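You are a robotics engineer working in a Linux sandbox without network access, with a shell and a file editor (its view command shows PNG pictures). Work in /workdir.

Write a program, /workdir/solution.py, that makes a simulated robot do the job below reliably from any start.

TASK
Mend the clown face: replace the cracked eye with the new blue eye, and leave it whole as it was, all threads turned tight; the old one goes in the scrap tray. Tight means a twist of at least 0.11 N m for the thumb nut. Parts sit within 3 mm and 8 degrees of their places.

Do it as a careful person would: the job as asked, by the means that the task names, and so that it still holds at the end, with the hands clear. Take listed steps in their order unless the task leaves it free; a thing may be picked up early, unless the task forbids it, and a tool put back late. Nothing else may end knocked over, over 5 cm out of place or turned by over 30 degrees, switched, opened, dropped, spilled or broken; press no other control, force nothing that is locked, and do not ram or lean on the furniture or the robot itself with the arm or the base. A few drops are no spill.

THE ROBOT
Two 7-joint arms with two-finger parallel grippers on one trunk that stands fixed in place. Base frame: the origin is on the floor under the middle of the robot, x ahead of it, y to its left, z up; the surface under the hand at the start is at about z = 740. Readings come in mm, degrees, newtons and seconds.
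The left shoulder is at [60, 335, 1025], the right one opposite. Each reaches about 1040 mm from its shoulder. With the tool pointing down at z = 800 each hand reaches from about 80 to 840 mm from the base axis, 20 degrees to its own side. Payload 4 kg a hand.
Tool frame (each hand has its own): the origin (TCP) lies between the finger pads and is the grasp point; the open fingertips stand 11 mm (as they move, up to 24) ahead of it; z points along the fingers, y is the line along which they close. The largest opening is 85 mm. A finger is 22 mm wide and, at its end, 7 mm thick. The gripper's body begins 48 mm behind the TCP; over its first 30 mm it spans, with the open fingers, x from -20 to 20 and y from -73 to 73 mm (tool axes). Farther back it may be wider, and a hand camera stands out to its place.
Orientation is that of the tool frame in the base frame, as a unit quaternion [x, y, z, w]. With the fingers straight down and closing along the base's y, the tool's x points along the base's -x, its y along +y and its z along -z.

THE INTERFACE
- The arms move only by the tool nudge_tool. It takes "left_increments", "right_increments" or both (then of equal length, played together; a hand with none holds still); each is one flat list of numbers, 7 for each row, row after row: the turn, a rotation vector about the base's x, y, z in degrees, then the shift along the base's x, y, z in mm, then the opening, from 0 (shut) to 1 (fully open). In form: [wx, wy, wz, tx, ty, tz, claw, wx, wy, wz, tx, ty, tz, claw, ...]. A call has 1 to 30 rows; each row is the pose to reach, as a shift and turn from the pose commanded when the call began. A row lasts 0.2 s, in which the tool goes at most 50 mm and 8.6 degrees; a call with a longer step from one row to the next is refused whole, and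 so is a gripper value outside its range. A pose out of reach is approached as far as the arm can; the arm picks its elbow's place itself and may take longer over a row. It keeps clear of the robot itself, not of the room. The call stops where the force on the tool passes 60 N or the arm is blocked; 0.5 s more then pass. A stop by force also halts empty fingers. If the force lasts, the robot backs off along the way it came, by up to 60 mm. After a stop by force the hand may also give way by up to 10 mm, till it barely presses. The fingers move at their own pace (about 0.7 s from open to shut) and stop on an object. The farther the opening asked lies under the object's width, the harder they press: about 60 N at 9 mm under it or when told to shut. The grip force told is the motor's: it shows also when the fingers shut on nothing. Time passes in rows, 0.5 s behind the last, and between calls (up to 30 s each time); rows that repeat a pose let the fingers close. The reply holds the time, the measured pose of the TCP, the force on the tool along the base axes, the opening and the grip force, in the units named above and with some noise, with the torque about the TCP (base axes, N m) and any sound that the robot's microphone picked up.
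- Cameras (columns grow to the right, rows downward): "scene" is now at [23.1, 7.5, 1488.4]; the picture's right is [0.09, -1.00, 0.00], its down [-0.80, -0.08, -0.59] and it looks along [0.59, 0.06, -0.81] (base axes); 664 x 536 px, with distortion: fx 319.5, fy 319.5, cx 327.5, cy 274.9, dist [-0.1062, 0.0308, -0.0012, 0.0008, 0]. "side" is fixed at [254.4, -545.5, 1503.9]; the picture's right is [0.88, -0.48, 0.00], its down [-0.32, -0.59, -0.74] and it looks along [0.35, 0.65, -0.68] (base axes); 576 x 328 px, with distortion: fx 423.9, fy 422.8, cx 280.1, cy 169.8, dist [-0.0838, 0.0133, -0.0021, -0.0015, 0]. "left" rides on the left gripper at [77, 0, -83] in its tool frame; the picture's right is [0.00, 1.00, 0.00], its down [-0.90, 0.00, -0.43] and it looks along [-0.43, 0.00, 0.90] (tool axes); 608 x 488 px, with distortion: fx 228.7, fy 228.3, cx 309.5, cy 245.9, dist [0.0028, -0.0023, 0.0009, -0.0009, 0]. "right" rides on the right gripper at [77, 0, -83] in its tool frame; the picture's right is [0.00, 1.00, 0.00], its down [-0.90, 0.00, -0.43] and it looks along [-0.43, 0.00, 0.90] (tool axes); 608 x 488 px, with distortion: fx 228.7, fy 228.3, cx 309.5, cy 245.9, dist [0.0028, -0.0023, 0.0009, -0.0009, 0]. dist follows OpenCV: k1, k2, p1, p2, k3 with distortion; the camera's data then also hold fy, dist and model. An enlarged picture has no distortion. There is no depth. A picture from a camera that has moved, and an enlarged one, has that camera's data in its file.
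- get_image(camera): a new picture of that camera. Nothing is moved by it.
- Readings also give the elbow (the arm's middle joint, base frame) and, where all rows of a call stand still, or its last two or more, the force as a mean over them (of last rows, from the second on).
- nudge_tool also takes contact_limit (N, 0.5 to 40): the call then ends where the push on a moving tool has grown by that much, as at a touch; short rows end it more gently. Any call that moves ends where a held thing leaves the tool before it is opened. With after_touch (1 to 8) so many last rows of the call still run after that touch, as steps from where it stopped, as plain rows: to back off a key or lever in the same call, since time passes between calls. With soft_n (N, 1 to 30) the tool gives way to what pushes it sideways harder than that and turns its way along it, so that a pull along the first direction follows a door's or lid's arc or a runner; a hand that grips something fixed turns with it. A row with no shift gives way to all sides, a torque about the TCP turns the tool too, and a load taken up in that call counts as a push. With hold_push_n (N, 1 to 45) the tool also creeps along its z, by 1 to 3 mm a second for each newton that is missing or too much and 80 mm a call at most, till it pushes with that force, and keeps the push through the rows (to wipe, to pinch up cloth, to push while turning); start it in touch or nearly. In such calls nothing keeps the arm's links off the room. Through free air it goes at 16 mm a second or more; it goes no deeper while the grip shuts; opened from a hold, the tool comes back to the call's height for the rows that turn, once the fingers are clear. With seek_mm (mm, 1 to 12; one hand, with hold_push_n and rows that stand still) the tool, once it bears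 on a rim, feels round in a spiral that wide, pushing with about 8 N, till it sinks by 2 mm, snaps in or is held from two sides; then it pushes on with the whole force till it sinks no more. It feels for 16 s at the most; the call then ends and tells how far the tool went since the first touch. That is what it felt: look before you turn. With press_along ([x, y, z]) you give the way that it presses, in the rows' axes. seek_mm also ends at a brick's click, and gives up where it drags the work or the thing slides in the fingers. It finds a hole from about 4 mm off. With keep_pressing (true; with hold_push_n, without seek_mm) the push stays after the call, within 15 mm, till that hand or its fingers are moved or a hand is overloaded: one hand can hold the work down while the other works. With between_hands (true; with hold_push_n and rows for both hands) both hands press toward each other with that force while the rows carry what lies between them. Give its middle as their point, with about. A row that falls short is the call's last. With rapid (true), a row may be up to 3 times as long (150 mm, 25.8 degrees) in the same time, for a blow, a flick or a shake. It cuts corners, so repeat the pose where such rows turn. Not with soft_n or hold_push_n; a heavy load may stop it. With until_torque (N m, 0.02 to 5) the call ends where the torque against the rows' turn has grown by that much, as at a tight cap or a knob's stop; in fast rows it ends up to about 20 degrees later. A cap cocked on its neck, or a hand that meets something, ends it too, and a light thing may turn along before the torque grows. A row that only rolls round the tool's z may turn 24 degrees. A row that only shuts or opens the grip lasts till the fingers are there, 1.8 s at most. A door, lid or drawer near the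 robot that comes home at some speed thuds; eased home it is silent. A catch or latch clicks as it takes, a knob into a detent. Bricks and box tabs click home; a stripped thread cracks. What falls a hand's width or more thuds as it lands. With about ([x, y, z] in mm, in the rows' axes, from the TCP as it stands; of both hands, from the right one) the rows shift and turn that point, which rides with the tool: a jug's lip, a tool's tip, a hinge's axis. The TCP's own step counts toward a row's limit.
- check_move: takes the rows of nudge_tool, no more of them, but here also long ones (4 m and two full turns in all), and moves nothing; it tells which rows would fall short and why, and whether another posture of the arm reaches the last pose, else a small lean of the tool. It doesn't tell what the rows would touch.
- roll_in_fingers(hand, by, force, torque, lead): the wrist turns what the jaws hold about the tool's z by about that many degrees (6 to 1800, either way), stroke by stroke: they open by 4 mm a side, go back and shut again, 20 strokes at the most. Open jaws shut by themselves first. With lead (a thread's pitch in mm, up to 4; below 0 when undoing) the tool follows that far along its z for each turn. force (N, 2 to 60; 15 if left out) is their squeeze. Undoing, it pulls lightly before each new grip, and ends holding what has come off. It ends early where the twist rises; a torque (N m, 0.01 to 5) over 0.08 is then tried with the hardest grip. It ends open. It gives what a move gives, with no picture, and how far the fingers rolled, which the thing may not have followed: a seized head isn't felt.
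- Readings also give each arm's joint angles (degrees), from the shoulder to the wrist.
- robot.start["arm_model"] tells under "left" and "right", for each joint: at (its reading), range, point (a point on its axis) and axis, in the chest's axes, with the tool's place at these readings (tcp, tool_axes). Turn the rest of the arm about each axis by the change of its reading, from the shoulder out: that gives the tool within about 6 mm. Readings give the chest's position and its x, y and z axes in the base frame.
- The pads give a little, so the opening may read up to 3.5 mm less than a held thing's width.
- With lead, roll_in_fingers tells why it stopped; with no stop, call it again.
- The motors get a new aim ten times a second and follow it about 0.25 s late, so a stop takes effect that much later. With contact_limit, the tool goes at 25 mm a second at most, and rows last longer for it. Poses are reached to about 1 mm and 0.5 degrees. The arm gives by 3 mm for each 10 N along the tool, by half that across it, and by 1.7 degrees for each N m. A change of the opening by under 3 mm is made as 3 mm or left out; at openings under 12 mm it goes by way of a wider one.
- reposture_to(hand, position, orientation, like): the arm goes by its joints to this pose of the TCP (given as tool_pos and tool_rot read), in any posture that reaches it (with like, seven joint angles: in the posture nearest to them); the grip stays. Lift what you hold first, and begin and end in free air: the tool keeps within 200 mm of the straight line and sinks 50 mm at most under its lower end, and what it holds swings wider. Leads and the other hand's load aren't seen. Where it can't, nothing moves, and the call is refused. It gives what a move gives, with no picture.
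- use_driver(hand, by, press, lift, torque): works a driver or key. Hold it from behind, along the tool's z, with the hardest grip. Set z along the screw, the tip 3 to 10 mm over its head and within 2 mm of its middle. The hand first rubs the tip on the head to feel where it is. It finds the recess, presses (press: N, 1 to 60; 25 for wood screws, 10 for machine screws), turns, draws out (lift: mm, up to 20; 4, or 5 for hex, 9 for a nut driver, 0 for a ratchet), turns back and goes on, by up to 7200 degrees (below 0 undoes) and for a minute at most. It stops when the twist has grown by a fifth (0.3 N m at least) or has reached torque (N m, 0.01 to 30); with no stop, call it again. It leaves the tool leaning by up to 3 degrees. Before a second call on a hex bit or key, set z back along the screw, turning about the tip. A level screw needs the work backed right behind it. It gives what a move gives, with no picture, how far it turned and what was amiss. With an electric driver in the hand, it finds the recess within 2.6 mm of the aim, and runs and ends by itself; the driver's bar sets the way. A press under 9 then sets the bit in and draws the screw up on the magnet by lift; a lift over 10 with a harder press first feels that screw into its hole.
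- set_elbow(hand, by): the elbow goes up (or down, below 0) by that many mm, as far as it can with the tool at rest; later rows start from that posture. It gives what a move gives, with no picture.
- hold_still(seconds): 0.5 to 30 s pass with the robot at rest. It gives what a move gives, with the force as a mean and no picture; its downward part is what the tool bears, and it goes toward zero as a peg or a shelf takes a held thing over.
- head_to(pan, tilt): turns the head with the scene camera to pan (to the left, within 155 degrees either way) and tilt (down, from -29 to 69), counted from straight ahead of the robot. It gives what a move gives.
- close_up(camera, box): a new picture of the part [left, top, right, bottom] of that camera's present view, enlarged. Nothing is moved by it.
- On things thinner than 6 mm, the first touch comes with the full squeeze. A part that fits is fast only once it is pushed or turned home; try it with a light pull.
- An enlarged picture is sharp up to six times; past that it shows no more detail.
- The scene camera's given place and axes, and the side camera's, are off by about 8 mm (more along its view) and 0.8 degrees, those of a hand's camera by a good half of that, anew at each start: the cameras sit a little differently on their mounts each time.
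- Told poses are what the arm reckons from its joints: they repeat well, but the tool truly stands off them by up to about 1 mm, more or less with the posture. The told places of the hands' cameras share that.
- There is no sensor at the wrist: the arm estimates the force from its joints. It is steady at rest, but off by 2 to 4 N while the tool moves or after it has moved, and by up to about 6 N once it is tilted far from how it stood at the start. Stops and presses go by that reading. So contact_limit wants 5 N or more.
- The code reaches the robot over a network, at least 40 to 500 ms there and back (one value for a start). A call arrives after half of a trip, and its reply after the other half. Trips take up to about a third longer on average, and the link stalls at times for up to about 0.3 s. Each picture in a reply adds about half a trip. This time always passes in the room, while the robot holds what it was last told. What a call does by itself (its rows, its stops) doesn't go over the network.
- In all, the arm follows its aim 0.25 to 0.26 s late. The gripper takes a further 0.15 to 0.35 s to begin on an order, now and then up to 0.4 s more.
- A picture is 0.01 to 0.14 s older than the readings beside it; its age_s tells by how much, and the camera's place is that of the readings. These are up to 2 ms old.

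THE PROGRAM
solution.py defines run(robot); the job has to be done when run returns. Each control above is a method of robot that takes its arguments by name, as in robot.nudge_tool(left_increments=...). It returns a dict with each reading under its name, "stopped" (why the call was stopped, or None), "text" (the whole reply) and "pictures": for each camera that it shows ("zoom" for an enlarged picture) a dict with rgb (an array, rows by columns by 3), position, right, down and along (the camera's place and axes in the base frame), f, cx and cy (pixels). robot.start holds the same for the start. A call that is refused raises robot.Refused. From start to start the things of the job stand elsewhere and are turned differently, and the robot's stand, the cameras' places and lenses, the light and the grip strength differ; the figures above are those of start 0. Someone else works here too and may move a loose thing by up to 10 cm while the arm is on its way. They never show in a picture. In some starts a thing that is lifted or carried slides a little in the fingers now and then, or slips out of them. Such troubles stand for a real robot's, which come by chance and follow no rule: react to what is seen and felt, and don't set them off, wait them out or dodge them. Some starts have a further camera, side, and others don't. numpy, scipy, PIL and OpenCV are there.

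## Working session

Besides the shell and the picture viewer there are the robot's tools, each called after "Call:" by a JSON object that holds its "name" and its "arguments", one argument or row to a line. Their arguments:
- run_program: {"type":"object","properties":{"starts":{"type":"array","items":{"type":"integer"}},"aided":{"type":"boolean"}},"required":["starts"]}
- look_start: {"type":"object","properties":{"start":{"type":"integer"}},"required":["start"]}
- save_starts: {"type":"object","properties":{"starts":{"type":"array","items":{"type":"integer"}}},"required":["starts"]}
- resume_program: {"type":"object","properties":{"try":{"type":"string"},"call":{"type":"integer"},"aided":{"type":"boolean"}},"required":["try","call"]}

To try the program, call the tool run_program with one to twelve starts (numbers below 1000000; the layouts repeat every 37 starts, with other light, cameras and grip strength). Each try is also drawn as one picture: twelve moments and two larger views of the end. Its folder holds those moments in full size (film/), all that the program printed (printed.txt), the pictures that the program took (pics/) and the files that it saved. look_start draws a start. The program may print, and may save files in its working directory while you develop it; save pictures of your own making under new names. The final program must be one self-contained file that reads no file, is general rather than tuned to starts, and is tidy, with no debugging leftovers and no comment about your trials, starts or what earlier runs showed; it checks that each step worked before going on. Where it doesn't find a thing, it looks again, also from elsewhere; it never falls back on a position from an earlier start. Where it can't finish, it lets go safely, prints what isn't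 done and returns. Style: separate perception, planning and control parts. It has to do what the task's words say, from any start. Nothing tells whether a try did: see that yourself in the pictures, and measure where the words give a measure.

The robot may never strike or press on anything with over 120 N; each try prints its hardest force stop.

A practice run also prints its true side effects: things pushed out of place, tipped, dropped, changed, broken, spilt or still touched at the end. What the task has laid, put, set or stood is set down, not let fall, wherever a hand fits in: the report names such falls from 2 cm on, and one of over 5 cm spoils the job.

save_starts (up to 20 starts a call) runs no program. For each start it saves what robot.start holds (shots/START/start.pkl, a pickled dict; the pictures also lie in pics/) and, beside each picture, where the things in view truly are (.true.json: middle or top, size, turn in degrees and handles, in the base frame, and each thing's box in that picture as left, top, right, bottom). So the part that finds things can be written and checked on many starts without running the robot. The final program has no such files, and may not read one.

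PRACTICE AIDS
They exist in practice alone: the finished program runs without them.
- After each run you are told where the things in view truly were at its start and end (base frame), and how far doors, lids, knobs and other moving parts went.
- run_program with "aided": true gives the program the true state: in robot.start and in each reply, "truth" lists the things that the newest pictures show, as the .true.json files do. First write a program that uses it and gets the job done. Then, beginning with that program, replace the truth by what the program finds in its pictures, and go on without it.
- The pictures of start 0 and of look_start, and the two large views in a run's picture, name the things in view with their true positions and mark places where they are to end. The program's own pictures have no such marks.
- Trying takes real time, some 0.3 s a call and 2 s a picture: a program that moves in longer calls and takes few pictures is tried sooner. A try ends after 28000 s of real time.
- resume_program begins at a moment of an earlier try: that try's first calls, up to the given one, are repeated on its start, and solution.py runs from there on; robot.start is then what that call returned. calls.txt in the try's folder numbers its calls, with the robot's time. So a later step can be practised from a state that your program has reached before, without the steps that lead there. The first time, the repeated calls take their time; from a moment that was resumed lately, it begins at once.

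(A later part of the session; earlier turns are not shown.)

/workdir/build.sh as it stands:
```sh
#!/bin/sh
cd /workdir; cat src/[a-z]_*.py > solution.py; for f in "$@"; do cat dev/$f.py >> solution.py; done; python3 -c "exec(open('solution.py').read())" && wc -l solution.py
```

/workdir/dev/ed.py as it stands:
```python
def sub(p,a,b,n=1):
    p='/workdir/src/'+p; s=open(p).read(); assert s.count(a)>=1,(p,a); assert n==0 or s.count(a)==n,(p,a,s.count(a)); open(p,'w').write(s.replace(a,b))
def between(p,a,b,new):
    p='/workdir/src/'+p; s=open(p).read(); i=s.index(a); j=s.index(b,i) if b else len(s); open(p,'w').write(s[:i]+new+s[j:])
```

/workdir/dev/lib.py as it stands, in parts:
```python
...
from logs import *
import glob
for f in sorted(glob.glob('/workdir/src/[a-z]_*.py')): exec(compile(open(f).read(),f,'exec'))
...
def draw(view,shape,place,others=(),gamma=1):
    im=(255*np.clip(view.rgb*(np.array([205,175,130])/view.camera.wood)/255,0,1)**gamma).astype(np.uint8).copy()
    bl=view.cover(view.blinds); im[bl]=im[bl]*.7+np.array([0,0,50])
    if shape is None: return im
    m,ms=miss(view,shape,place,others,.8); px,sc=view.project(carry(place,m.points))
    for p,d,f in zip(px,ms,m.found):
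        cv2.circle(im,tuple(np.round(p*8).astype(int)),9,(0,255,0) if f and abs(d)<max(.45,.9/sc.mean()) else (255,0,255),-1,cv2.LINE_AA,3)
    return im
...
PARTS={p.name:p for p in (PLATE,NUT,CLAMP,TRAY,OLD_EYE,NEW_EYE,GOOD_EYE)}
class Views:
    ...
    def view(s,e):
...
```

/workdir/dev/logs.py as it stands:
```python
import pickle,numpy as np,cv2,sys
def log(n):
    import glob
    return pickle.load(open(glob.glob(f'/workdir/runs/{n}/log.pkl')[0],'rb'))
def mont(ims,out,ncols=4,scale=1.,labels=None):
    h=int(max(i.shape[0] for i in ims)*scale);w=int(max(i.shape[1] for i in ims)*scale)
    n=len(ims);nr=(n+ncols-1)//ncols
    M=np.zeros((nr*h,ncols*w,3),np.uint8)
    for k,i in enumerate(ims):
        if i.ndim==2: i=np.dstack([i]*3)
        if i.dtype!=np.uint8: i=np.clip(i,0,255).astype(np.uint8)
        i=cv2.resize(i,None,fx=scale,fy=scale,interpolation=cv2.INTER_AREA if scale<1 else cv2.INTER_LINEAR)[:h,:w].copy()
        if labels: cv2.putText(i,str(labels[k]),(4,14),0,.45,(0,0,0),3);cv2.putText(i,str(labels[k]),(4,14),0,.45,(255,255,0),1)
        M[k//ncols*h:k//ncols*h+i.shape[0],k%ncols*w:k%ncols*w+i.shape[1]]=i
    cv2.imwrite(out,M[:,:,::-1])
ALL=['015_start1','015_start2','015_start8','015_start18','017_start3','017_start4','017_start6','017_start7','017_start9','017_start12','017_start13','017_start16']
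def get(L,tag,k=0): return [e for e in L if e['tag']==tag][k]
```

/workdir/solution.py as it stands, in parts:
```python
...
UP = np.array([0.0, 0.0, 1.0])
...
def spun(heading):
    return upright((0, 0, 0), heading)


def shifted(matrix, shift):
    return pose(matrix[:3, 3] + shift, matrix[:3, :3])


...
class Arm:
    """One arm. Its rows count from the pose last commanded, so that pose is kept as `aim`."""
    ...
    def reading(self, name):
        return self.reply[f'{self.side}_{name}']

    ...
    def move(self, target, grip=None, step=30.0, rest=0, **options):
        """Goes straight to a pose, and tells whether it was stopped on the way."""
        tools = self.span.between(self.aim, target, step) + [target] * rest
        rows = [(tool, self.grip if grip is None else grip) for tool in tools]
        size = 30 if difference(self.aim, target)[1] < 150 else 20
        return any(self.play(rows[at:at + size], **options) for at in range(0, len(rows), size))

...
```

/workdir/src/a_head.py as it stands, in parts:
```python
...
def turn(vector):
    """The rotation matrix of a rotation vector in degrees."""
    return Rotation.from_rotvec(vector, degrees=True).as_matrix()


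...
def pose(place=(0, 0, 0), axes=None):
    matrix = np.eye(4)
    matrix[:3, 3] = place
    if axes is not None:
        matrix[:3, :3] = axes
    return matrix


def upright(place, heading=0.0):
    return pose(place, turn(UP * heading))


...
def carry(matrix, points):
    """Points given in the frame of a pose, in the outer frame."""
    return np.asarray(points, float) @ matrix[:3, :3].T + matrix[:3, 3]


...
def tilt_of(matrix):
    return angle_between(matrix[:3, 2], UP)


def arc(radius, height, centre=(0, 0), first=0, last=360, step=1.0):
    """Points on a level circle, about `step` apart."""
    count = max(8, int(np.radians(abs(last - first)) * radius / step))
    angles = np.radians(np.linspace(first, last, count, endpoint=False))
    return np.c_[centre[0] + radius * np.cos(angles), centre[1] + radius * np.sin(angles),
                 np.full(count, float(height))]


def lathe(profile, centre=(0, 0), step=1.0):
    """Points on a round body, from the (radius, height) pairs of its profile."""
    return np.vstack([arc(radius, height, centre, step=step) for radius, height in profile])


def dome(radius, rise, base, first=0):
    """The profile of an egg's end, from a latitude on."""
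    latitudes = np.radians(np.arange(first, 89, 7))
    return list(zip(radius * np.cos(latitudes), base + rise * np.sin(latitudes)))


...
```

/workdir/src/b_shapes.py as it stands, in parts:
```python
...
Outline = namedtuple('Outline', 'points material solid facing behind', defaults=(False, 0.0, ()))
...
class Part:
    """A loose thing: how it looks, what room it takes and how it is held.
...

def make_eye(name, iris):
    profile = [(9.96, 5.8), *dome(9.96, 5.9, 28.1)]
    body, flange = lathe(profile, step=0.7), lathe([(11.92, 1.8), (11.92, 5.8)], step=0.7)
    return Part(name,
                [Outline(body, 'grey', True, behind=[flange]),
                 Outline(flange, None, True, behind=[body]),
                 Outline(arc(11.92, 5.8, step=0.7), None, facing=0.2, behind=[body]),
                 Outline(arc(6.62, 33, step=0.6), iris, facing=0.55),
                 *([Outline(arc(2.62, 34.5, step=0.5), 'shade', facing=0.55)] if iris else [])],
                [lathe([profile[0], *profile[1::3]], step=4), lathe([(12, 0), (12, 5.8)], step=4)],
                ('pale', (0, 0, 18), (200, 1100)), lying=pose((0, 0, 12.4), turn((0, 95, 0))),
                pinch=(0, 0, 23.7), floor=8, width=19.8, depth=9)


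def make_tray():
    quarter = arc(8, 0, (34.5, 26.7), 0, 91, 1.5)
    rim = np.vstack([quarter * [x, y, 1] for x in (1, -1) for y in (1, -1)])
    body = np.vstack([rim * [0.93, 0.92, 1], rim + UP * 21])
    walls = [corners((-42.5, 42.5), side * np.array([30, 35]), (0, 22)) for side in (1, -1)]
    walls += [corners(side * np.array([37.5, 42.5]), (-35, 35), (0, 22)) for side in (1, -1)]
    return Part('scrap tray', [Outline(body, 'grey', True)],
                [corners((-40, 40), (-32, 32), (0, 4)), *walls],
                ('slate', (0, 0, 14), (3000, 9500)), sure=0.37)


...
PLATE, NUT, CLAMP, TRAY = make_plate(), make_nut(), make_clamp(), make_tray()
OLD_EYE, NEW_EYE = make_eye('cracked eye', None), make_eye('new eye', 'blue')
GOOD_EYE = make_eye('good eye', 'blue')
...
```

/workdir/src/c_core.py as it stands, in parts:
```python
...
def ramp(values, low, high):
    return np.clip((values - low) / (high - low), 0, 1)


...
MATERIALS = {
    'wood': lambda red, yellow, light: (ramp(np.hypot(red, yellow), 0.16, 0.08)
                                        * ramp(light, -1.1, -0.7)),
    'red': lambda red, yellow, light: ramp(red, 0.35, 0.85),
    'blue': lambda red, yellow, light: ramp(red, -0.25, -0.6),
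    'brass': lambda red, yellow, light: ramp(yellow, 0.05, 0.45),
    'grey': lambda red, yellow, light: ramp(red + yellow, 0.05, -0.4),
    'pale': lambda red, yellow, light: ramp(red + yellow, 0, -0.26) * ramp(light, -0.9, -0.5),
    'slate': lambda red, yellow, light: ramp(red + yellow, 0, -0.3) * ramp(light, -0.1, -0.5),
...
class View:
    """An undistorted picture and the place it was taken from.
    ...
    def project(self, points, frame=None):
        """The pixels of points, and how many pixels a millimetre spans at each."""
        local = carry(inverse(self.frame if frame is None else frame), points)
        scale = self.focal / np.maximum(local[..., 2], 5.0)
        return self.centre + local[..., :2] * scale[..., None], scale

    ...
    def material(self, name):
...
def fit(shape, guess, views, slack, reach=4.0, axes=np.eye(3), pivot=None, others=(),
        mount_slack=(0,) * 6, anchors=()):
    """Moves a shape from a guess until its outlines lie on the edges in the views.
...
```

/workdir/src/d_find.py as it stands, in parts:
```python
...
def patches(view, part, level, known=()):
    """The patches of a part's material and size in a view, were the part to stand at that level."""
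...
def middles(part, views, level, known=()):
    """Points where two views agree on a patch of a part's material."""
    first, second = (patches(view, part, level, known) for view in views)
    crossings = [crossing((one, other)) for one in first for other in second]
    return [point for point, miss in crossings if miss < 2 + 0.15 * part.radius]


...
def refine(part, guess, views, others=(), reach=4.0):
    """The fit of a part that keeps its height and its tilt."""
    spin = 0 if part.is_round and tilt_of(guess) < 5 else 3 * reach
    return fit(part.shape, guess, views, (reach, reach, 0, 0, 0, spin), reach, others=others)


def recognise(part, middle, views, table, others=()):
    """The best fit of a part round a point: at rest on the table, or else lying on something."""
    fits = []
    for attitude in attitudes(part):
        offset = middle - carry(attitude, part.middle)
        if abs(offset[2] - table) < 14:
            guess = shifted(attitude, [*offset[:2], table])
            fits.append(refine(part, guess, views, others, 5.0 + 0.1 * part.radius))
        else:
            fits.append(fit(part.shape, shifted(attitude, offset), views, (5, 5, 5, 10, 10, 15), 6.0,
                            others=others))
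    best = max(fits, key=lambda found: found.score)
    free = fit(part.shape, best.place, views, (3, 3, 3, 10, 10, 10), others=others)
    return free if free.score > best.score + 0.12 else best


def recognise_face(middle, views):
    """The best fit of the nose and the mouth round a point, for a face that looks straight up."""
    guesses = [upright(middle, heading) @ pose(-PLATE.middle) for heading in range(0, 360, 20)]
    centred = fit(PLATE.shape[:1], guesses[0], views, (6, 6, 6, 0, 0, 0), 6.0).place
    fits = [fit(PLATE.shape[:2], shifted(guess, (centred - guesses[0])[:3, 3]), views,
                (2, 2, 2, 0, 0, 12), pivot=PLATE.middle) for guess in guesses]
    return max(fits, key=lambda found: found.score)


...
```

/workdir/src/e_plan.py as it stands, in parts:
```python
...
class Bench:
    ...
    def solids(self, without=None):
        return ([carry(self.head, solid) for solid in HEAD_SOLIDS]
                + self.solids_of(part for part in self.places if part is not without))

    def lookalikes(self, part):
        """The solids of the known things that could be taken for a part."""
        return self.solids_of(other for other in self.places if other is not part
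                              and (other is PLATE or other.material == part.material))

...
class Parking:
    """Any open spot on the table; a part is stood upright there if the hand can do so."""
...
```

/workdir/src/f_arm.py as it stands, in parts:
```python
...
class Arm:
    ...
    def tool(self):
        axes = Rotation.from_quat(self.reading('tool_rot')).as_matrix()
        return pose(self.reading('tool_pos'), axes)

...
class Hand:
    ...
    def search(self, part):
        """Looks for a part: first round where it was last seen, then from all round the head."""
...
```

```bash
cd /workdir && for r in runs/022_start* runs/023_start*; do python3 - $r <<'EOF'
import sys,re
L=open(sys.argv[1]+'/out.txt').read().split('\n'); o=[]; on=False
for l in L:
    if '] undo' in l: on=True
    if on and 'measure' in l:
        m=re.search(r'h=([-\d.]+) err\[(.*?)\] yaw([-\d.]+)',l)
        if m: o.append('%.1f/%.0f'%(float(m[1])-float(m[2].split()[2]),float(m[3])))
    if on and 'take_hold' in l:
        m=re.search(r'yaw([-\d.]+)',l); o.append('T'+(m[1] if m else '')); break
if o: print(sys.argv[1][5:],len(o),*o[:1],'...',*o[-7:])
EOF
done; grep -c "does not come off" runs/02[1-3]*/out.txt | grep -v ":0"
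```

```text
022_start1 13 -0.3/-90 ... 3.8/169 4.8/33 4.8/-103 5.7/123 5.8/-9 5.8/-143 T-143.0
022_start10 14 -0.3/-90 ... 4.6/34 4.6/-102 5.7/124 5.7/-14 5.6/-146 5.7/77 T77.0
022_start12 12 -0.5/-90 ... 3.6/-57 3.6/169 4.5/33 4.6/-103 5.6/124 5.5/-11 T-13.0
022_start13 13 -0.2/-90 ... 3.8/168 4.7/33 4.8/-103 5.8/124 5.8/-12 5.8/-142 T-143.0
022_start14 14 -0.6/-90 ... 4.4/4 4.4/-141 5.4/62 5.5/-98 5.4/121 5.4/-18 T-22.0
022_start15 13 -1.6/-90 ... 2.5/170 3.5/34 3.5/-102 4.5/123 4.5/-10 4.5/-147 T-157.0
022_start2 12 -0.0/-90 ... 4.0/-42 4.0/-178 5.0/49 5.0/-87 6.0/138 5.9/3 T3.0
022_start3 12 0.0/-90 ... 4.0/-58 4.0/169 5.1/34 5.1/-101 6.0/123 6.0/-13 T-13.0
022_start4 13 -1.0/-90 ... 3.1/126 4.1/-38 4.1/175 5.0/35 5.0/-104 5.1/123 T122.0
022_start6 13 -0.3/-90 ... 3.7/-177 4.7/47 4.7/-90 5.6/139 5.7/4 5.7/-134 T-133.0
022_start7 13 -0.7/-90 ... 3.4/138 4.4/3 4.4/-141 5.3/80 5.3/-55 5.3/153 T159.0
022_start8 14 -0.6/-90 ... 4.4/34 4.3/-102 5.4/123 5.4/-13 5.3/-143 5.4/96 T96.0
023_start0 12 -0.1/-90 ... 3.9/-58 3.9/167 4.9/33 4.9/-102 5.9/122 5.9/-10 T-9.0
023_start1 12 -0.3/-90 ... 3.6/-59 3.6/169 4.6/30 4.7/-102 5.7/123 5.7/-11 T-11.0
023_start11 15 -1.0/-90 ... 4.0/-89 5.0/138 5.0/4 5.0/-134 5.0/93 5.0/-43 T-40.0
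023_start16 13 -0.0/-90 ... 3.9/169 4.9/33 5.0/-101 6.0/123 6.0/-13 6.0/-148 T-148.0
023_start2 13 0.3/-90 ... 4.3/173 5.3/35 5.4/-102 6.3/124 6.3/-15 6.3/-141 T-141.0
023_start3 14 -0.2/-90 ... 4.8/33 4.8/-101 5.8/124 5.8/-13 5.8/-143 5.9/77 T78.0
023_start4 14 -0.9/-90 ... 4.1/-20 4.0/-163 5.1/54 5.1/-86 5.0/129 5.0/-13 T-13.0
023_start5 13 -0.4/-90 ... 3.6/168 4.5/32 4.5/-101 5.6/122 5.6/-9 5.6/-152 T-159.0
023_start8 13 -0.8/-90 ... 3.3/168 4.3/34 4.3/-102 5.3/124 5.3/-17 5.3/-142 T-143.0
023_start9 14 -1.0/-90 ... 4.0/17 4.0/-119 5.0/105 5.0/-30 5.0/-164 5.0/61 T66.0
runs/023_start5/out.txt:2
```

```bash
cd /workdir && sed -n '136,142p' runs/023_start5/calls.txt | cut -c1-200; cat > dev/x1.py <<'EOF'

def run(robot):
    arm = Arm(robot, 'right'); arm.grip = 0.0
    start = arm.aim
    def show(tag): print(tag, arm.reading('tool_pos'), arm.reading('ft_force'), arm.reading('ft_torque'), arm.opening, arm.reply['stopped'])
    show('start')
    for k in range(1, 9):
        arm.move(shifted(start @ spun(-TW * min(k, 2) / 2), UP * 1.5 * k), rest=1); show(k)
EOF
./build.sh x1; echo "TW=0" >> solution.py
```

```text
136 304.0 s close_up
137 305.7 s nudge_tool
138 306.0 s close_up
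139 307.6 s nudge_tool
140 308.9 s nudge_tool
141 309.8 s nudge_tool
142 311.3 s nudge_tool
1759 solution.py
```

Call:
{"name": "resume_program", "arguments": {
  "try": "023_start5",
  "call": 137,
  "aided": true
}}

```text
start 5: the program ran to its end; ended at 315 s after 8 calls; force stops 0; side effects: mend nut is still touched; picture: runs/024_start5/film.png
truly, at the start (base frame, mm): blue eye middle [614.0, -47.0, 804.0], turned -90.0 degrees; blue eye middle [495.0, -12.0, 757.0], turned 64.0 degrees; face plate middle [605.0, -65.0, 818.0], turned -90.0 degrees; cracked eye middle [614.0, -83.0, 804.0], turned -90.0 degrees; mend scrap top [588.0, 87.0, 744.0], turned -121.0 degrees; pinned hair strip middle [541.0, 254.0, 756.0], turned 0.0 degrees; pinned hair strip middle [485.0, 254.0, 756.0], turned 0.0 degrees; scrap tray middle [588.0, 87.0, 751.0], turned -121.0 degrees; pinned hair strip middle [597.0, 254.0, 756.0], turned 0.0 degrees; pinned hair strip middle [653.0, 254.0, 756.0], turned 0.0 degrees; pinned hair strip middle [709.0, 254.0, 756.0], turned 0.0 degrees; pinned hair strip middle [765.0, 254.0, 756.0], turned 0.0 degrees; leaflet middle [816.0, -118.0, 873.0], turned -89.0 degrees
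truly, at the end (base frame, mm): blue eye middle [614.0, -47.0, 804.0], turned -90.0 degrees; blue eye middle [495.0, -12.0, 757.0], turned 64.0 degrees; eye clamp middle [602.0, -65.0, 798.0], turned -90.0 degrees; thumb nut middle [584.0, -65.0, 825.0], turned -160.0 degrees; face plate middle [605.0, -225.0, 766.0], turned -91.0 degrees; cracked eye middle [614.0, -83.0, 804.0], turned -90.0 degrees; mend scrap top [588.0, 87.0, 744.0], turned -121.0 degrees; scrap tray middle [588.0, 87.0, 751.0], turned -121.0 degrees; leaflet middle [816.0, -118.0, 873.0], turned -89.0 degrees; pinned hair strip middle [597.0, 254.0, 756.0], turned 0.0 degrees; pinned hair strip middle [541.0, 254.0, 756.0], turned 0.0 degrees; pinned hair strip middle [653.0, 254.0, 756.0], turned 0.0 degrees; pinned hair strip middle [485.0, 254.0, 756.0], turned 0.0 degrees; pinned hair strip middle [709.0, 254.0, 756.0], turned 0.0 degrees; pinned hair strip middle [765.0, 254.0, 756.0], turned 0.0 degrees; doll eye box middle [485.0, 670.0, 748.0], turned -6.0 degrees
start [584.4, -65.4, 835.0] [-0.8, -2.0, 1.4] [-0.11, 0.14, 0.33] 18.3 None
1 [584.4, -65.4, 835.0] [0.1, -0.8, -1.5] [-0.17, 0.15, 0.34] 18.3 None
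2 [584.0, -65.1, 838.1] [-1.0, -0.2, -0.7] [0.09, -0.14, 0.01] 17.9 None
3 [584.2, -65.0, 838.8] [-0.3, -0.1, -0.5] [-0.05, 0.07, 0.08] 17.9 None
4 [584.4, -65.2, 841.0] [-0.2, 1.0, -0.9] [-0.08, 0.31, -0.06] 17.9 None
5 [584.1, -65.3, 842.3] [-0.1, 0.5, -0.8] [-0.33, 0.28, 0.22] 17.9 None
6 [584.2, -65.0, 843.5] [0.0, 0.8, -1.3] [-0.23, 0.36, 0.16] 17.9 None
7 [584.2, -65.2, 845.4] [-0.4, 0.7, -1.5] [-0.04, 0.06, 0.21] 17.9 None
8 [584.3, -65.2, 846.4] [-0.5, 0.8, -1.7] [-0.07, 0.03, 0.21] 17.6 None
```

```bash
cd /workdir
cat > dev/exam.py <<'EOF'
exec(open('/workdir/dev/lib.py').read())
import re
def cases(runs):
    out=[]
    for r in runs:
        L=open(f'/workdir/runs/{r}/out.txt').read().split('\n'); seen=[]
        for i,l in enumerate(L):
            m=re.search(r'c(\d+)\] +examine (.*?) \[(.*)\]',l)
            if not m: continue
            j=next(k for k in range(i+1,len(L)) if '= examine' in L[k] or 'SETBACK' in L[k] or L[k].endswith('end'))
            if '= examine' not in L[j]: continue
            c0,c1=int(m[1]),int(re.search(r'c(\d+)\]',L[j])[1]); lead=np.array(m[3].split(),float)
            if any(p==m[2] and np.linalg.norm(lead-q)<12 and 'True' not in L[j] for p,q in seen): continue
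            seen.append((m[2],lead)); out.append((r,m[2],lead,c0,c1,'True' in L[j]))
    return out
_V={}
def load(case):
    r,name,lead,c0,c1,ok=case
    if r not in _V: _V.clear(); _V[r]=Views(r)
    V=_V[r]; vs=[V.view(e) for e in V.L if c0<e['n']<=c1][-2:]
    part=PARTS[name]; b=vs[0].bench
    tn={'new eye':'blue eye','good eye':'blue eye'}.get(name,name)
    ts=[t for v in vs for t in v.e['truth'] if t['name']==tn and 'centre' in t and not (name=='new eye' and GOOD_EYE in b.places and np.linalg.norm(t['centre']-carry(b.places[GOOD_EYE],GOOD_EYE.centre))<5)]
    t=min(ts,key=lambda t:np.linalg.norm(t['centre']-lead)) if ts else None
    if t is not None and np.linalg.norm((t['centre']-lead)[:2])>55+part.radius/2: t=None
    return part,lead,vs,b,t
RUNS=[os.path.basename(p) for p in sorted(glob.glob('/workdir/runs/02[235-9]_*')+glob.glob('/workdir/runs/03*')) if os.path.exists(p+'/views.pkl')]
EOF
sed -i 's/^import glob$/import glob,os/' dev/lib.py
cat > /tmp/a.py <<'EOF'
exec(open('/workdir/dev/exam.py').read())
C=cases(RUNS); print(len(C))
ims=[]
for c in C:
    if c[1] not in('cracked eye',) and not (c[1]=='new eye' and c[3]>100): continue
    part,lead,vs,b,t=load(c)
    if t is None: continue
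    P=[patches(v,part,b.table,b.lookalikes(part)) for v in vs]
    M=middles(part,vs,b.table,b.lookalikes(part))
    print(c[0],c[1],c[3],c[5],t['centre'].round() if hasattr(t['centre'],'round') else t['centre'],t.get('tilt'),[len(p) for p in P],[(m-t['centre']).round(1) for m in M])
    if len(ims)<12 and c[1]=='cracked eye' or c[3]<180 and len(ims)<12:
      for v in vs:
        px=v.project(np.array(t['centre']))[0].astype(int); im=draw(v,None,None); k=(v.material('pale')*255).astype(np.uint8)
        f=lambda a:cv2.resize(cv2.getRectSubPix(a,(200,200),tuple(map(float,px))),(200,200))
        ims.append(np.vstack([f(im),np.dstack([f(k)]*3)]))
while len(ims)%6: ims.append(ims[0]*0)
cv2.imwrite('/tmp/m.png',np.vstack([np.hstack(ims[i:i+6]) for i in range(0,len(ims),6)])[...,::-1])
EOF
python3 /tmp/a.py
```

```text
150
022_start10 new eye 180 True [683.0, 106.0, 757.0] 0 [1, 1] [array([ 0.2, -0.1, -2.1])]
023_start1 new eye 173 False [683.0, 16.0, 755.0] 126 [1, 1] [array([-1. , -0.8,  4.9])]
023_start1 new eye 263 True [683.0, 16.0, 755.0] 126 [1, 1] [array([-0.8, -0.8,  4.5])]
023_start1 new eye 421 True [683.0, 16.0, 755.0] 126 [1, 1] [array([-1.1, -0.9,  5. ])]
023_start1 new eye 482 True [683.0, 16.0, 755.0] 126 [1, 1] [array([-0.7, -0.6,  3.5])]
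023_start1 new eye 555 True [683.0, 16.0, 755.0] 126 [1, 1] [array([-0.7, -0.7,  4. ])]
023_start2 cracked eye 155 True [684.0, -149.0, 751.0] 95 [2, 2] [array([-1.4, -2.4,  4.5])]
023_start2 cracked eye 200 True [665.0, 46.0, 757.0] 0 [1, 1] [array([-1.8,  1.8,  8. ])]
023_start4 cracked eye 162 False [523.0, -108.0, 761.0] 0 [2, 0] []
023_start4 cracked eye 178 False [523.0, -108.0, 761.0] 0 [0, 1] []
023_start4 cracked eye 189 False [523.0, -108.0, 761.0] 0 [1, 1] []
023_start4 cracked eye 212 False [523.0, -108.0, 761.0] 0 [1, 1] [array([ 11.5,  -4.8, -14.1])]
023_start4 cracked eye 245 False [523.0, -108.0, 761.0] 0 [0, 1] []
023_start4 cracked eye 250 False [523.0, -108.0, 761.0] 0 [3, 0] []
023_start4 cracked eye 315 False [523.0, -108.0, 761.0] 0 [0, 1] []
023_start4 cracked eye 335 False [523.0, -108.0, 761.0] 0 [1, 0] []
023_start4 cracked eye 450 False [523.0, -108.0, 761.0] 0 [1, 0] []
023_start4 cracked eye 728 False [523.0, -108.0, 761.0] 0 [1, 0] []
023_start9 cracked eye 158 False [613.0, -29.0, 807.0] 37 [1, 1] [array([ 4. , -0.5, -0.2])]
023_start9 cracked eye 168 False [613.0, -29.0, 807.0] 37 [1, 0] []
023_start9 cracked eye 186 False [613.0, -29.0, 807.0] 37 [1, 0] []
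023_start9 cracked eye 193 False [613.0, -29.0, 807.0] 37 [3, 3] [array([-14.5, -95.1, -28.9]), array([ 5.6, -1.1, -3.6]), array([-16.9, -23.7,  68.5])]
023_start9 cracked eye 212 False [613.0, -29.0, 807.0] 37 [1, 3] [array([ 4.3,  0. , -0.9]), array([-30.9, -12.2,  67.4])]
023_start9 cracked eye 219 False [613.0, -29.0, 807.0] 37 [1, 1] [array([ 4.5, -1.4, -2. ])]
023_start9 cracked eye 231 False [613.0, -29.0, 807.0] 37 [1, 1] [array([ 3.8, -0.1,  0.6])]
023_start9 cracked eye 405 False [613.0, -29.0, 807.0] 37 [1, 2] [array([ 3.7, -0.2,  0.4])]
```

View /tmp/m.png

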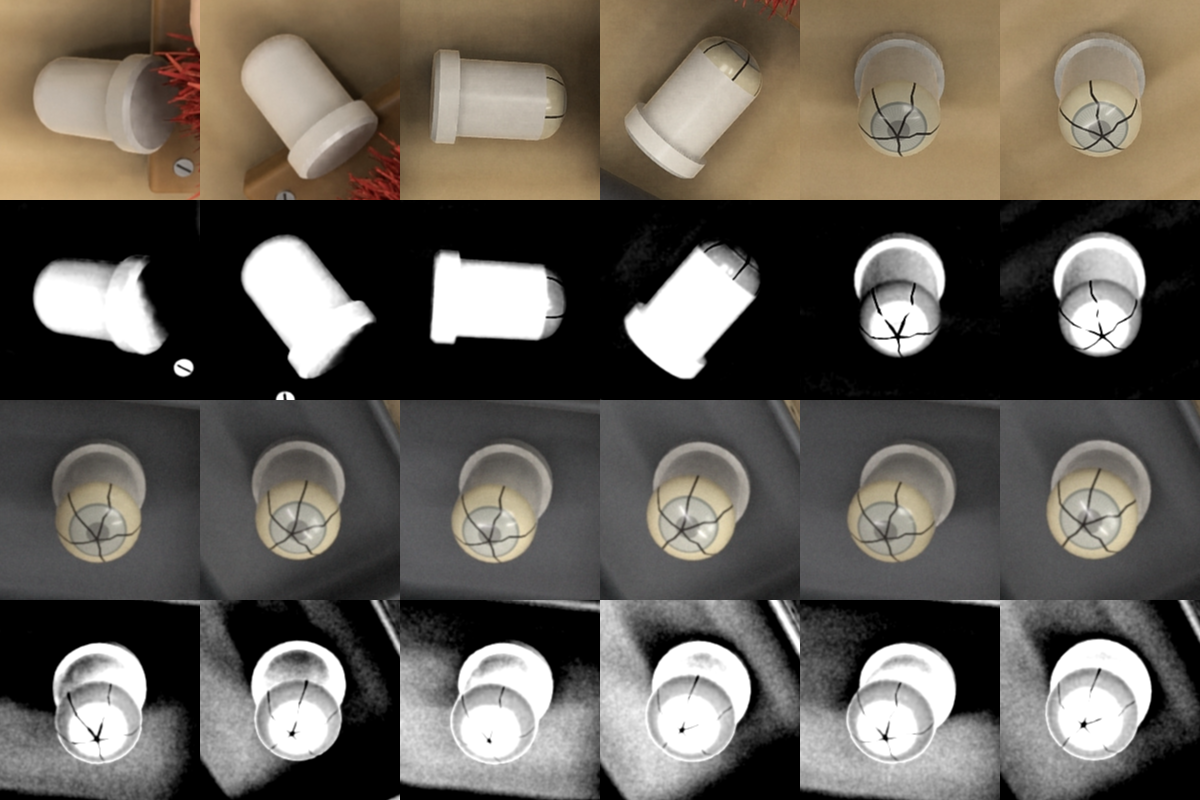

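```bash
cd /workdir && cat > /tmp/e2.py <<'EOF'
exec(open('/workdir/dev/ed.py').read())
sub('c_core.py',"ramp(red + yellow, 0, -0.26) * ramp(light, -0.9, -0.5)","ramp(red + yellow, 0, -0.26) * ramp(light, -0.7, -0.3)")
f='d_find.py'
between(f,'def recognise(','def recognise_face','''def tumbles(part):
    """The ways in which a part may be turned when it leans on something."""
    tips = [spun(way) @ pose(axes=turn((0, tilt, 0))) @ spun(-way)
            for tilt in (range(0, 181, 30) if part.is_round else (0, 25, 50))
            for way in np.linspace(0, 360, 1 + int(11 * np.sin(np.radians(tilt))), endpoint=False)]
    return tips if part.is_round else [tip @ rest for tip in tips for rest in attitudes(part)]


def best_of(fits):
    return max(fits, key=lambda found: found.score)


def recognise(part, middle, views, table, others=()):
    """The best fit of a part round a point: at rest on the table, or else leaning on something."""
    def centred(attitude):
        return shifted(attitude, middle - carry(attitude, part.middle))

    def loosely(guess):
        return fit(part.shape, guess, views, (4, 4, 4, 12, 12, 12), 6.0, pivot=part.middle,
                   others=others)

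    rests = [refine(part, shifted(guess, UP * (table + attitude[2, 3] - guess[2, 3])), views,
                    others, 5.0 + 0.1 * part.radius)
             for attitude in attitudes(part) for guess in [centred(attitude)]]
    resting = best_of(rests)
    leaning = loosely(resting.place)
    if part is not TRAY and max(resting.score, leaning.score) < 0.8:
        leaning = best_of([leaning, *(loosely(centred(tumble)) for tumble in tumbles(part))])
        leaning = best_of([leaning, loosely(leaning.place)])
    return leaning if leaning.score > resting.score + 0.12 else resting


''')
EOF
python3 /tmp/e2.py
cat > /tmp/a.py <<'EOF'
exec(open('/workdir/dev/exam.py').read())
import time,sys
from multiprocessing import Pool
C=cases(RUNS)
if len(sys.argv)>1: C=[c for c in C if eval(sys.argv[1])]
def job(c):
    part,lead,vs,b,t=load(c); t0=time.time()
    M=sorted(middles(part,vs,b.table,b.lookalikes(part)),key=lambda p:np.linalg.norm(p-lead))
    M=[m for m in M if -8<m[2]-b.table<110]
    o=[]
    for m in M[:1]:
        f=recognise(part,m,vs,b.table,b.solids(part))
        o.append('%.2f t%.0f z%.0f'%(f.score,tilt_of(f.place),m[2]-b.table)+('' if t is None else ' err%.1f'%np.linalg.norm(carry(f.place,part.centre)-t['centre'])))
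    return (c[1],t is not None,'%s c%d %s %s %.0fs'%(c[0].replace('start',''),c[3],'-' if t is None else 'T%s'%t.get('tilt'),o,time.time()-t0),bool(o),float(o[0][:4]) if o else 0)
with Pool(2) as P: O=P.map(job,C,4)
for name in sorted({o[0] for o in O}):
    S=[o for o in O if o[0]==name]
    print('##',name,'true',np.sort([o[4] for o in S if o[1]]),'false',np.sort([o[4] for o in S if not o[1]]))
    for o in S:
        if o[1] and ('T0' not in o[2] or o[4]<.75) and name!='scrap tray' or not o[1] and o[4]>.45: print('   ',o[2])
EOF
time python3 /tmp/a.py
```

```text
## cracked eye true [0.   0.57 0.57 0.61 0.62 0.65 0.67 0.67 0.71 0.71 0.71 0.72 0.73 0.73 0.74 0.74 0.75 0.76 0.77 0.86] false [0.   0.   0.   0.   0.   0.   0.   0.   0.   0.   0.   0.   0.   0.   0.   0.   0.   0.   0.   0.   0.   0.58]
    023_2 c155 T95 ['0.76 t95 z16 err0.8'] 7s
    023_2 c200 T0 [] 0s
    023_4 c162 T0 ['0.71 t0 z18 err1.6'] 7s
    023_4 c178 T0 ['0.71 t0 z20 err1.2'] 6s
    023_4 c212 T0 ['0.74 t0 z20 err1.0'] 7s
    023_4 c245 T0 ['0.73 t0 z18 err1.1'] 7s
    023_4 c250 T0 ['0.71 t0 z23 err1.6'] 7s
    023_4 c255 - ['0.58 t149 z70'] 7s
    023_4 c315 T0 ['0.72 t0 z19 err0.9'] 7s
    023_4 c728 T0 ['0.74 t0 z27 err0.8'] 7s
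    023_9 c158 T37 ['0.67 t29 z65 err3.3'] 5s
    023_9 c168 T37 ['0.62 t146 z65 err7.8'] 6s
    023_9 c186 T37 ['0.57 t26 z65 err4.2'] 6s
    023_9 c193 T37 ['0.73 t162 z63 err9.8'] 5s
    023_9 c212 T37 ['0.57 t30 z66 err3.3'] 5s
    023_9 c219 T37 ['0.61 t156 z63 err10.4'] 5s
    023_9 c231 T37 ['0.67 t30 z67 err2.9'] 5s
    023_9 c405 T37 ['0.65 t141 z66 err5.9'] 5s
## eye clamp true [0.98 0.98 0.98 0.98] false [0.96]
    023_8 c139 T180 ['0.98 t0 z4 err1.1'] 3s
    023_8 c207 - ['0.96 t0 z4'] 3s
## face plate true [0.7  0.8  0.93] false [0.   0.   0.   0.   0.   0.   0.   0.   0.   0.   0.   0.   0.   0.   0.   0.   0.26 0.3  0.31 0.33 0.36 0.38 0.39 0.39]
    023_7 c58 T40 ['0.93 t40 z58 err0.9'] 32s
    023_8 c378 T0 ['0.70 t0 z44 err1.4'] 38s
## new eye true [0.74 0.75 0.8  0.81 0.84 0.89 0.93 0.93 0.94 0.95 0.95 0.95 0.95 0.95 0.95 0.95 0.95 0.95 0.96 0.96 0.96 0.96 0.96 0.97 0.97 0.97 0.97 0.97 0.97 0.97] false [0.   0.   0.   0.   0.   0.   0.   0.   0.   0.   0.15 0.67]
    023_1 c173 T126 ['0.75 t128 z20 err3.0'] 6s
    023_1 c263 T126 ['0.81 t127 z20 err3.1'] 7s
    023_1 c314 - ['0.67 t130 z12'] 6s
    023_1 c421 T126 ['0.84 t127 z21 err3.5'] 7s
    023_1 c482 T126 ['0.74 t128 z19 err1.9'] 7s
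    023_1 c555 T126 ['0.80 t127 z19 err3.2'] 7s
## scrap tray true [0.5  0.52 0.55 0.63 0.64 0.66 0.67 0.68 0.7  0.71 0.71 0.72 0.72 0.73 0.75 0.77 0.77 0.79 0.8  0.8  0.84 0.87 0.88 0.91] false []
## thumb nut true [0.76 0.79 0.8  0.82 0.85 0.9  0.91 0.92 0.92] false [0.83]
    022_12 c209 T90 ['0.82 t90 z8 err0.6'] 2s
    022_13 c120 T90 ['0.85 t90 z8 err1.0'] 2s
    022_13 c263 T180 ['0.92 t180 z5 err1.0'] 2s
    022_3 c113 T90 ['0.79 t90 z8 err1.2'] 8s
    022_3 c207 T90 ['0.80 t90 z7 err1.1'] 2s
    023_16 c258 T90 ['0.76 t90 z10 err1.1'] 7s
    023_8 c249 - ['0.83 t180 z5'] 2s
real	5m4.222s
user	9m58.806s
sys	0m1.352s
```

```bash
cd /workdir && cat > /tmp/a2.py <<'EOF'
exec(open('/workdir/dev/exam.py').read())
C=cases(['023_start1','023_start2','023_start9'])
ims=[]
for c in C:
    if (c[0][-1],c[3]) not in (('1',173),('2',155),('9',158)): continue
    part,lead,vs,b,t=load(c)
    m=middles(part,vs,b.table,b.lookalikes(part))[0]
    f=recognise(part,m,vs,b.table,b.solids(part)); print(f.score,tilt_of(f.place),carry(f.place,part.centre),t)
    for v in vs:
        px,sc=v.project(carry(f.place,part.centre)); v2=View(dict(v.e['pic'],rgb=cv2.resize(v.rgb,None,fx=2,fy=2,interpolation=cv2.INTER_CUBIC),f=v.focal*2,cx=v.centre[0]*2+.5,cy=v.centre[1]*2+.5),v.camera,v.tool[:3,3],v.opening)
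        im=draw(v2,part.shape,f.place,b.solids(part)); ims.append(cv2.getRectSubPix(im,(420,420),tuple(map(float,px*2))))
cv2.imwrite('/tmp/m.png',np.vstack([np.hstack(ims[0::2]),np.hstack(ims[1::2])])[...,::-1])
EOF
python3 /tmp/a2.py
```

```text
0.7470355731225297 128.2893997591213 [681.76  15.8  757.75] {'name': 'blue eye', 'centre': [683.0, 16.0, 755.0], 'size': [24.0, 24.0, 35.0], 'yaw': 57.0, 'tilt': 126, 'foot_top_z': [731.0, 778.0]}
0.7590361445783133 95.0 [ 684.15 -149.48  750.35] {'name': 'cracked eye', 'centre': [684.0, -149.0, 751.0], 'size': [24.0, 24.0, 35.0], 'yaw': -4.0, 'tilt': 95, 'foot_top_z': [736.0, 766.0]}
0.6680851063829787 29.119196120697715 [615.58 -30.5  808.39] {'name': 'cracked eye', 'centre': [613.0, -29.0, 807.0], 'size': [24.0, 24.0, 35.0], 'yaw': -82.0, 'tilt': 37, 'foot_top_z': [784.0, 831.0]}
```

View /tmp/m.png

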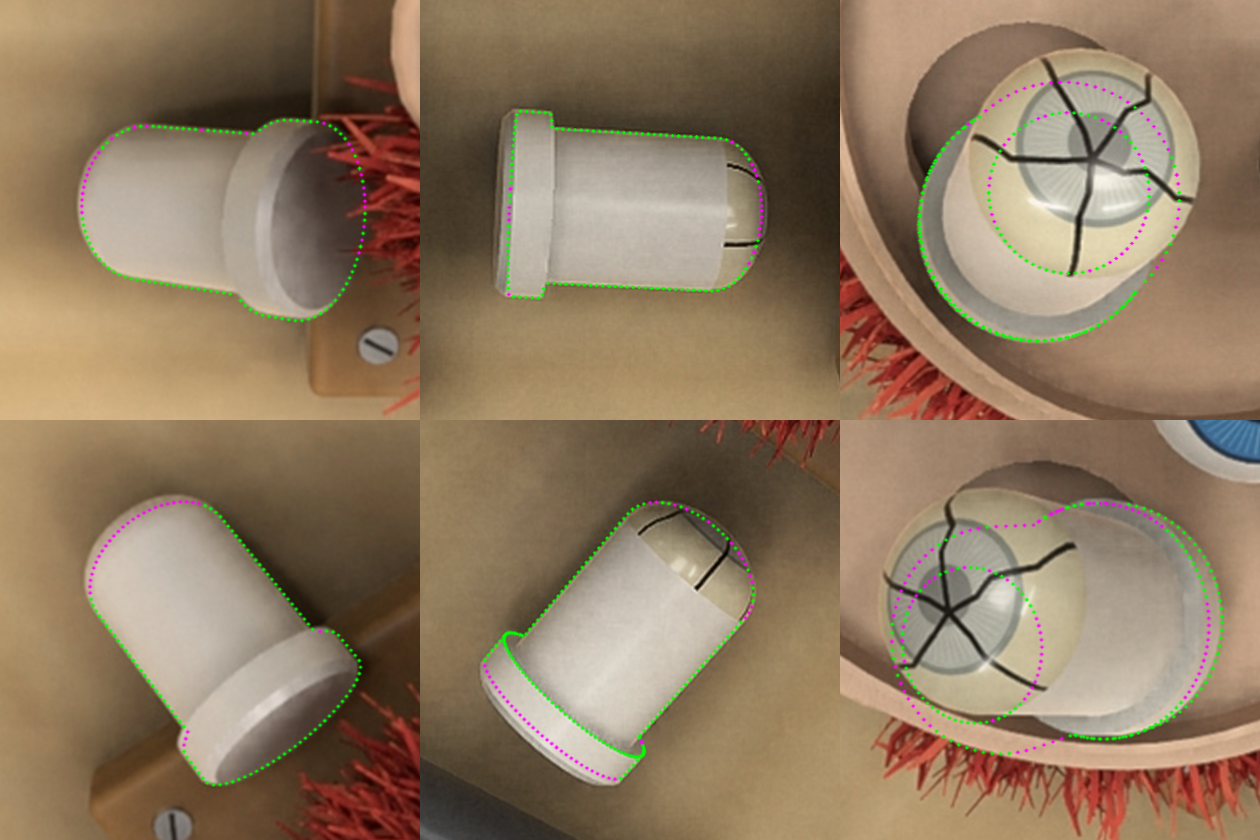

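```bash
cd /workdir && cat > /tmp/a3.py <<'EOF'
exec(open('/workdir/dev/exam.py').read())
from multiprocessing import Pool
import sys
MATERIALS['cool']=lambda red,yellow,light: ramp(red,0.03,-0.15)
def shape(bodym,iris,pupil,ch=10.6,under=True):
    profile = [(9.96, 5.8), *dome(9.96, 5.9, 28.1)]
    body, flange = lathe(profile, step=0.7), lathe([(ch,0),(11.92, 1.8), (11.92, 5.8)][(ch==0):], step=0.7)
    return [Outline(body, bodym, True, behind=[flange]),
                 Outline(flange, None, True, behind=[body]),
                 Outline(arc(11.92, 5.8, step=0.7), None, facing=0.2, behind=[body]),
                 *([Outline(arc(ch, 0, step=0.7), None, facing=-0.2)] if ch and under else []),
                 Outline(arc(6.62, 33, step=0.6), iris, facing=0.55),
                 *([Outline(arc(2.62, 34.5, step=0.5), 'shade', facing=0.55)] if pupil else [])]
VAR={'cracked eye':{'old':shape('grey',None,0,0),'none/grey':shape(None,'grey',0),'none/grey/p':shape(None,'grey',1),'cool/grey/p':shape('cool','grey',1),'grey/grey/p':shape('grey','grey',1)},
     'new eye':{'old':shape('grey','blue',1,0),'ch':shape('grey','blue',1),'ch10':shape('grey','blue',1,10.1),'none':shape(None,'blue',1),'cool':shape('cool','blue',1)}}
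def job(r):
    V=Views(r); out=[]; rng=np.random.default_rng(1)
    for l in open(f'/workdir/runs/{r}/out.txt'):
        m=re.search(r'c(\d+)\] += refine (cracked eye|new eye) Fit\(([\d.]+) P\[(.*?)\] h([-\d.]+) t0.0\) err\[(.*?)\] yaw.* tilt0',l)
        if not m: continue
        v=V.at(int(m[1])); part=PARTS[m[2]]; p=np.array(m[4].split(),float); e=np.array(m[6].split(),float)
        if np.linalg.norm(e)>3: continue
        g=upright(p+[*rng.uniform(-1.8,1.8,2),0]); oth=v.bench.solids(part)
        if v.hold: continue
        where='tray' if 742.6<p[2]<750 else 'table' if p[2]<750 else 'head'
        for k,s in VAR[m[2]].items():
            f=fit(s,g,[v],(4,4,0,0,0,0),4.,others=oth); ff=fit(s,shifted(g,[9,7,0]),[v],(4,4,0,0,0,0),4.,others=oth)
            out.append((m[2],where,k,f.score,np.linalg.norm((f.place[:3,3]-p+e)[:2]),ff.score if np.linalg.norm(ff.place[:3,3]-p)>3 else 0))
    return out
if __name__=='__main__':
  with Pool(2) as P: O=sum(P.map(job,RUNS[:16]),[])
  for key in dict.fromkeys(sorted(o[:3] for o in O)):
    A=np.array([o[3:] for o in O if o[:3]==key]); print(*key,len(A),'score',np.percentile(A[:,0],[0,10,50]).round(2),'err',np.percentile(A[:,1],[50,90,100]).round(2),'false',np.percentile(A[:,2],[90,100]).round(2))
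  for c in cases(['023_start1','023_start2','023_start9','023_start4']):
    if (c[0][-1],c[3]) not in (('1',173),('2',155),('9',158),('9',193),('4',162)): continue
    part,lead,vs,b,t=load(c); m=min(middles(part,vs,b.table,b.lookalikes(part)),key=lambda p:np.linalg.norm(p-lead)); o=''
    for k,s in VAR[part.name].items():
        part.shape=s; f=recognise(part,m,vs,b.table,b.solids(part)); o+=' | %s %.2f t%.0f e%.1f'%(k,f.score,tilt_of(f.place),np.linalg.norm(carry(f.place,part.centre)-t['centre']))
    print(c[0],t['tilt'],o)
EOF
time python3 /tmp/a3.py
```

```text
cracked eye head cool/grey/p 48 score [0.53 0.61 0.85] err [0.46 1.1  1.36] false [0.31 0.43]
cracked eye head grey/grey/p 48 score [0.46 0.51 0.79] err [0.46 1.1  1.37] false [0.33 0.38]
cracked eye head none/grey 48 score [0.49 0.6  0.92] err [0.47 1.14 1.36] false [0.42 0.5 ]
cracked eye head none/grey/p 48 score [0.55 0.63 0.89] err [0.46 1.1  1.35] false [0.4 0.5]
cracked eye head old 48 score [0.51 0.54 0.81] err [0.47 1.1  1.39] false [0.4  0.47]
cracked eye tray cool/grey/p 25 score [0.66 0.68 0.74] err [0.58 1.23 1.71] false [0.26 0.27]
cracked eye tray grey/grey/p 25 score [0.67 0.68 0.74] err [0.58 1.23 1.71] false [0.28 0.29]
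cracked eye tray none/grey 25 score [0.85 0.88 0.94] err [0.57 1.23 1.72] false [0.38 0.41]
cracked eye tray none/grey/p 25 score [0.83 0.86 0.92] err [0.57 1.24 1.72] false [0.34 0.37]
cracked eye tray old 25 score [0.73 0.74 0.76] err [0.57 1.22 1.72] false [0.39 0.41]
new eye head ch 15 score [0.94 0.94 0.96] err [0.49 0.88 1.89] false [0.23 0.28]
new eye head ch10 15 score [0.94 0.94 0.96] err [0.49 0.88 1.89] false [0.23 0.28]
new eye head cool 15 score [0.93 0.95 0.98] err [0.49 0.88 1.89] false [0.21 0.24]
new eye head none 15 score [0.95 0.96 0.98] err [0.5  0.88 1.89] false [0.25 0.29]
new eye head old 15 score [0.94 0.94 0.96] err [0.49 0.88 1.89] false [0.23 0.28]
new eye table ch 32 score [0.75 0.8  0.92] err [0.53 1.01 1.77] false [0.24 0.26]
new eye table ch10 32 score [0.75 0.81 0.92] err [0.53 1.01 1.77] false [0.24 0.28]
new eye table cool 32 score [0.72 0.79 0.92] err [0.53 1.01 1.77] false [0.23 0.27]
new eye table none 32 score [0.8  0.88 0.95] err [0.53 1.   1.77] false [0.27 0.35]
new eye table old 32 score [0.75 0.81 0.92] err [0.53 1.01 1.77] false [0.24 0.28]
023_start1 126  | old 0.75 t128 e3.0 | ch 0.88 t126 e1.5 | ch10 0.79 t127 e1.8 | none 0.90 t126 e1.5 | cool 0.84 t126 e1.5
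023_start2 95  | old 0.76 t95 e0.8 | none/grey 0.95 t95 e0.9 | none/grey/p 0.95 t95 e0.9 | cool/grey/p 0.90 t95 e0.9 | grey/grey/p 0.87 t95 e0.9
023_start9 37  | old 0.67 t29 e3.3 | none/grey 0.62 t118 e11.0 | none/grey/p 0.62 t118 e11.0 | cool/grey/p 0.87 t37 e1.3 | grey/grey/p 0.80 t37 e1.3
023_start9 37  | old 0.73 t162 e9.8 | none/grey 0.65 t139 e7.5 | none/grey/p 0.65 t139 e7.5 | cool/grey/p 0.61 t139 e7.3 | grey/grey/p 0.60 t139 e7.2
023_start4 0  | old 0.71 t0 e1.6 | none/grey 0.83 t0 e1.6 | none/grey/p 0.82 t0 e1.6 | cool/grey/p 0.66 t0 e1.6 | grey/grey/p 0.65 t0 e1.6
real	3m40.084s
user	4m34.703s
sys	0m0.400s
```

```bash
cd /workdir && cat > /tmp/e3.py <<'EOF'
exec(open('/workdir/dev/ed.py').read())
between('b_shapes.py','def make_eye(','def make_tray','''def make_eye(name, iris):
    profile = [(9.96, 5.8), *dome(9.96, 5.9, 28.1)]
    body = lathe(profile, step=0.7)
    flange = lathe([(10.6, 0), (11.92, 1.8), (11.92, 5.8)], step=0.7)
    return Part(name,
                [Outline(body, None, True, behind=[flange]),
                 Outline(flange, None, True, behind=[body]),
                 Outline(arc(11.92, 5.8, step=0.7), None, facing=0.2, behind=[body]),
                 Outline(arc(10.6, 0, step=0.7), None, facing=-0.2),
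                 Outline(arc(6.62, 33, step=0.6), iris, facing=0.55),
                 Outline(arc(2.62, 34.5, step=0.5), 'shade', facing=0.55)],
                [lathe([profile[0], *profile[1::3]], step=4), lathe([(12, 0), (12, 5.8)], step=4)],
                ('pale', (0, 0, 18), (200, 1100)), lying=pose((0, 0, 12.4), turn((0, 95, 0))),
                pinch=(0, 0, 23.7), floor=8, width=19.8, depth=9)


''')
sub('b_shapes.py',"make_eye('cracked eye', None)","make_eye('cracked eye', 'grey')")
EOF
python3 /tmp/e3.py
cat > /tmp/a4.py <<'EOF'
exec(open('/workdir/dev/exam.py').read())
from multiprocessing import Pool
import time
def job(c):
    part,lead,vs,b,t=load(c)
    if t is None: return
    M=middles(part,vs,b.table,b.lookalikes(part))
    if not M: return
    m=min(M,key=lambda p:np.linalg.norm(p-lead)); o=''; oth=b.solids(part)
    for slack,reach,top in ((4,6.,3),(5,9.,3),(5,12.,3),(2,9.,3)):
        def loosely(g,r=reach): return fit(part.shape,g,vs,(slack,)*3+(15,15,15),r,pivot=part.middle,others=oth)
        F=sorted((loosely(shifted(a,m-carry(a,part.middle))) for a in tumbles(part)),key=lambda f:-f.score)
        f=best_of([F[0]]+[loosely(x.place,5.) for x in F[:top]])
        o+=' | %.2f>%.2f t%.0f e%.1f n%d'%(F[0].score,f.score,tilt_of(f.place),np.linalg.norm(carry(f.place,part.centre)-t['centre']),sum(x.score>f.score-.08 for x in F))
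    return '%s c%d T%s'%(c[0],c[3],t['tilt'])+o
C=[c for c in cases(['023_start9']) if c[1]=='cracked eye']+[c for c in cases(['023_start1']) if c[3] in (173,263)]
with Pool(2) as P: print(*filter(None,P.map(job,C)),sep='\n')
print(len(tumbles(NUT)),len(tumbles(PLATE)))
EOF
time python3 /tmp/a4.py
```

```text
023_start9 c158 T37 | 0.62>0.63 t118 e11.0 n7 | 0.60>0.61 t118 e11.2 n11 | 0.88>0.88 t37 e1.3 n2 | 0.58>0.60 t46 e3.8 n10
023_start9 c168 T37 | 0.55>0.57 t119 e10.6 n17 | 0.57>0.57 t94 e6.3 n23 | 0.56>0.56 t44 e7.1 n28 | 0.61>0.61 t149 e7.6 n9
023_start9 c186 T37 | 0.58>0.59 t139 e4.9 n16 | 0.60>0.60 t122 e9.1 n13 | 0.69>0.87 t37 e1.4 n0 | 0.57>0.87 t37 e1.4 n0
023_start9 c193 T37 | 0.62>0.64 t139 e7.4 n3 | 0.60>0.61 t103 e11.5 n10 | 0.89>0.90 t37 e1.4 n1 | 0.63>0.63 t139 e7.4 n2
023_start9 c212 T37 | 0.56>0.57 t103 e5.7 n16 | 0.89>0.89 t37 e1.4 n1 | 0.89>0.90 t37 e1.4 n1 | 0.57>0.57 t100 e5.5 n18
023_start9 c219 T37 | 0.59>0.59 t92 e8.6 n7 | 0.63>0.63 t89 e12.9 n2 | 0.86>0.87 t37 e1.3 n1 | 0.57>0.59 t92 e8.5 n9
023_start9 c231 T37 | 0.63>0.63 t150 e5.1 n3 | 0.60>0.88 t37 e1.1 n0 | 0.63>0.69 t42 e2.2 n2 | 0.62>0.62 t150 e5.2 n4
023_start9 c405 T37 | 0.61>0.63 t43 e2.8 n4 | 0.63>0.84 t38 e1.3 n0 | 0.87>0.88 t37 e1.2 n1 | 0.61>0.81 t38 e1.3 n0
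023_start1 c173 T126 | 0.89>0.89 t126 e1.5 n1 | 0.90>0.90 t126 e1.5 n3 | 0.91>0.91 t126 e1.5 n3 | 0.91>0.91 t126 e1.5 n3
023_start1 c263 T126 | 0.90>0.90 t126 e1.2 n1 | 0.90>0.90 t126 e1.2 n3 | 0.90>0.91 t126 e1.3 n4 | 0.90>0.90 t126 e1.2 n3
46 225
real	2m11.162s
user	4m19.365s
sys	0m0.269s
```

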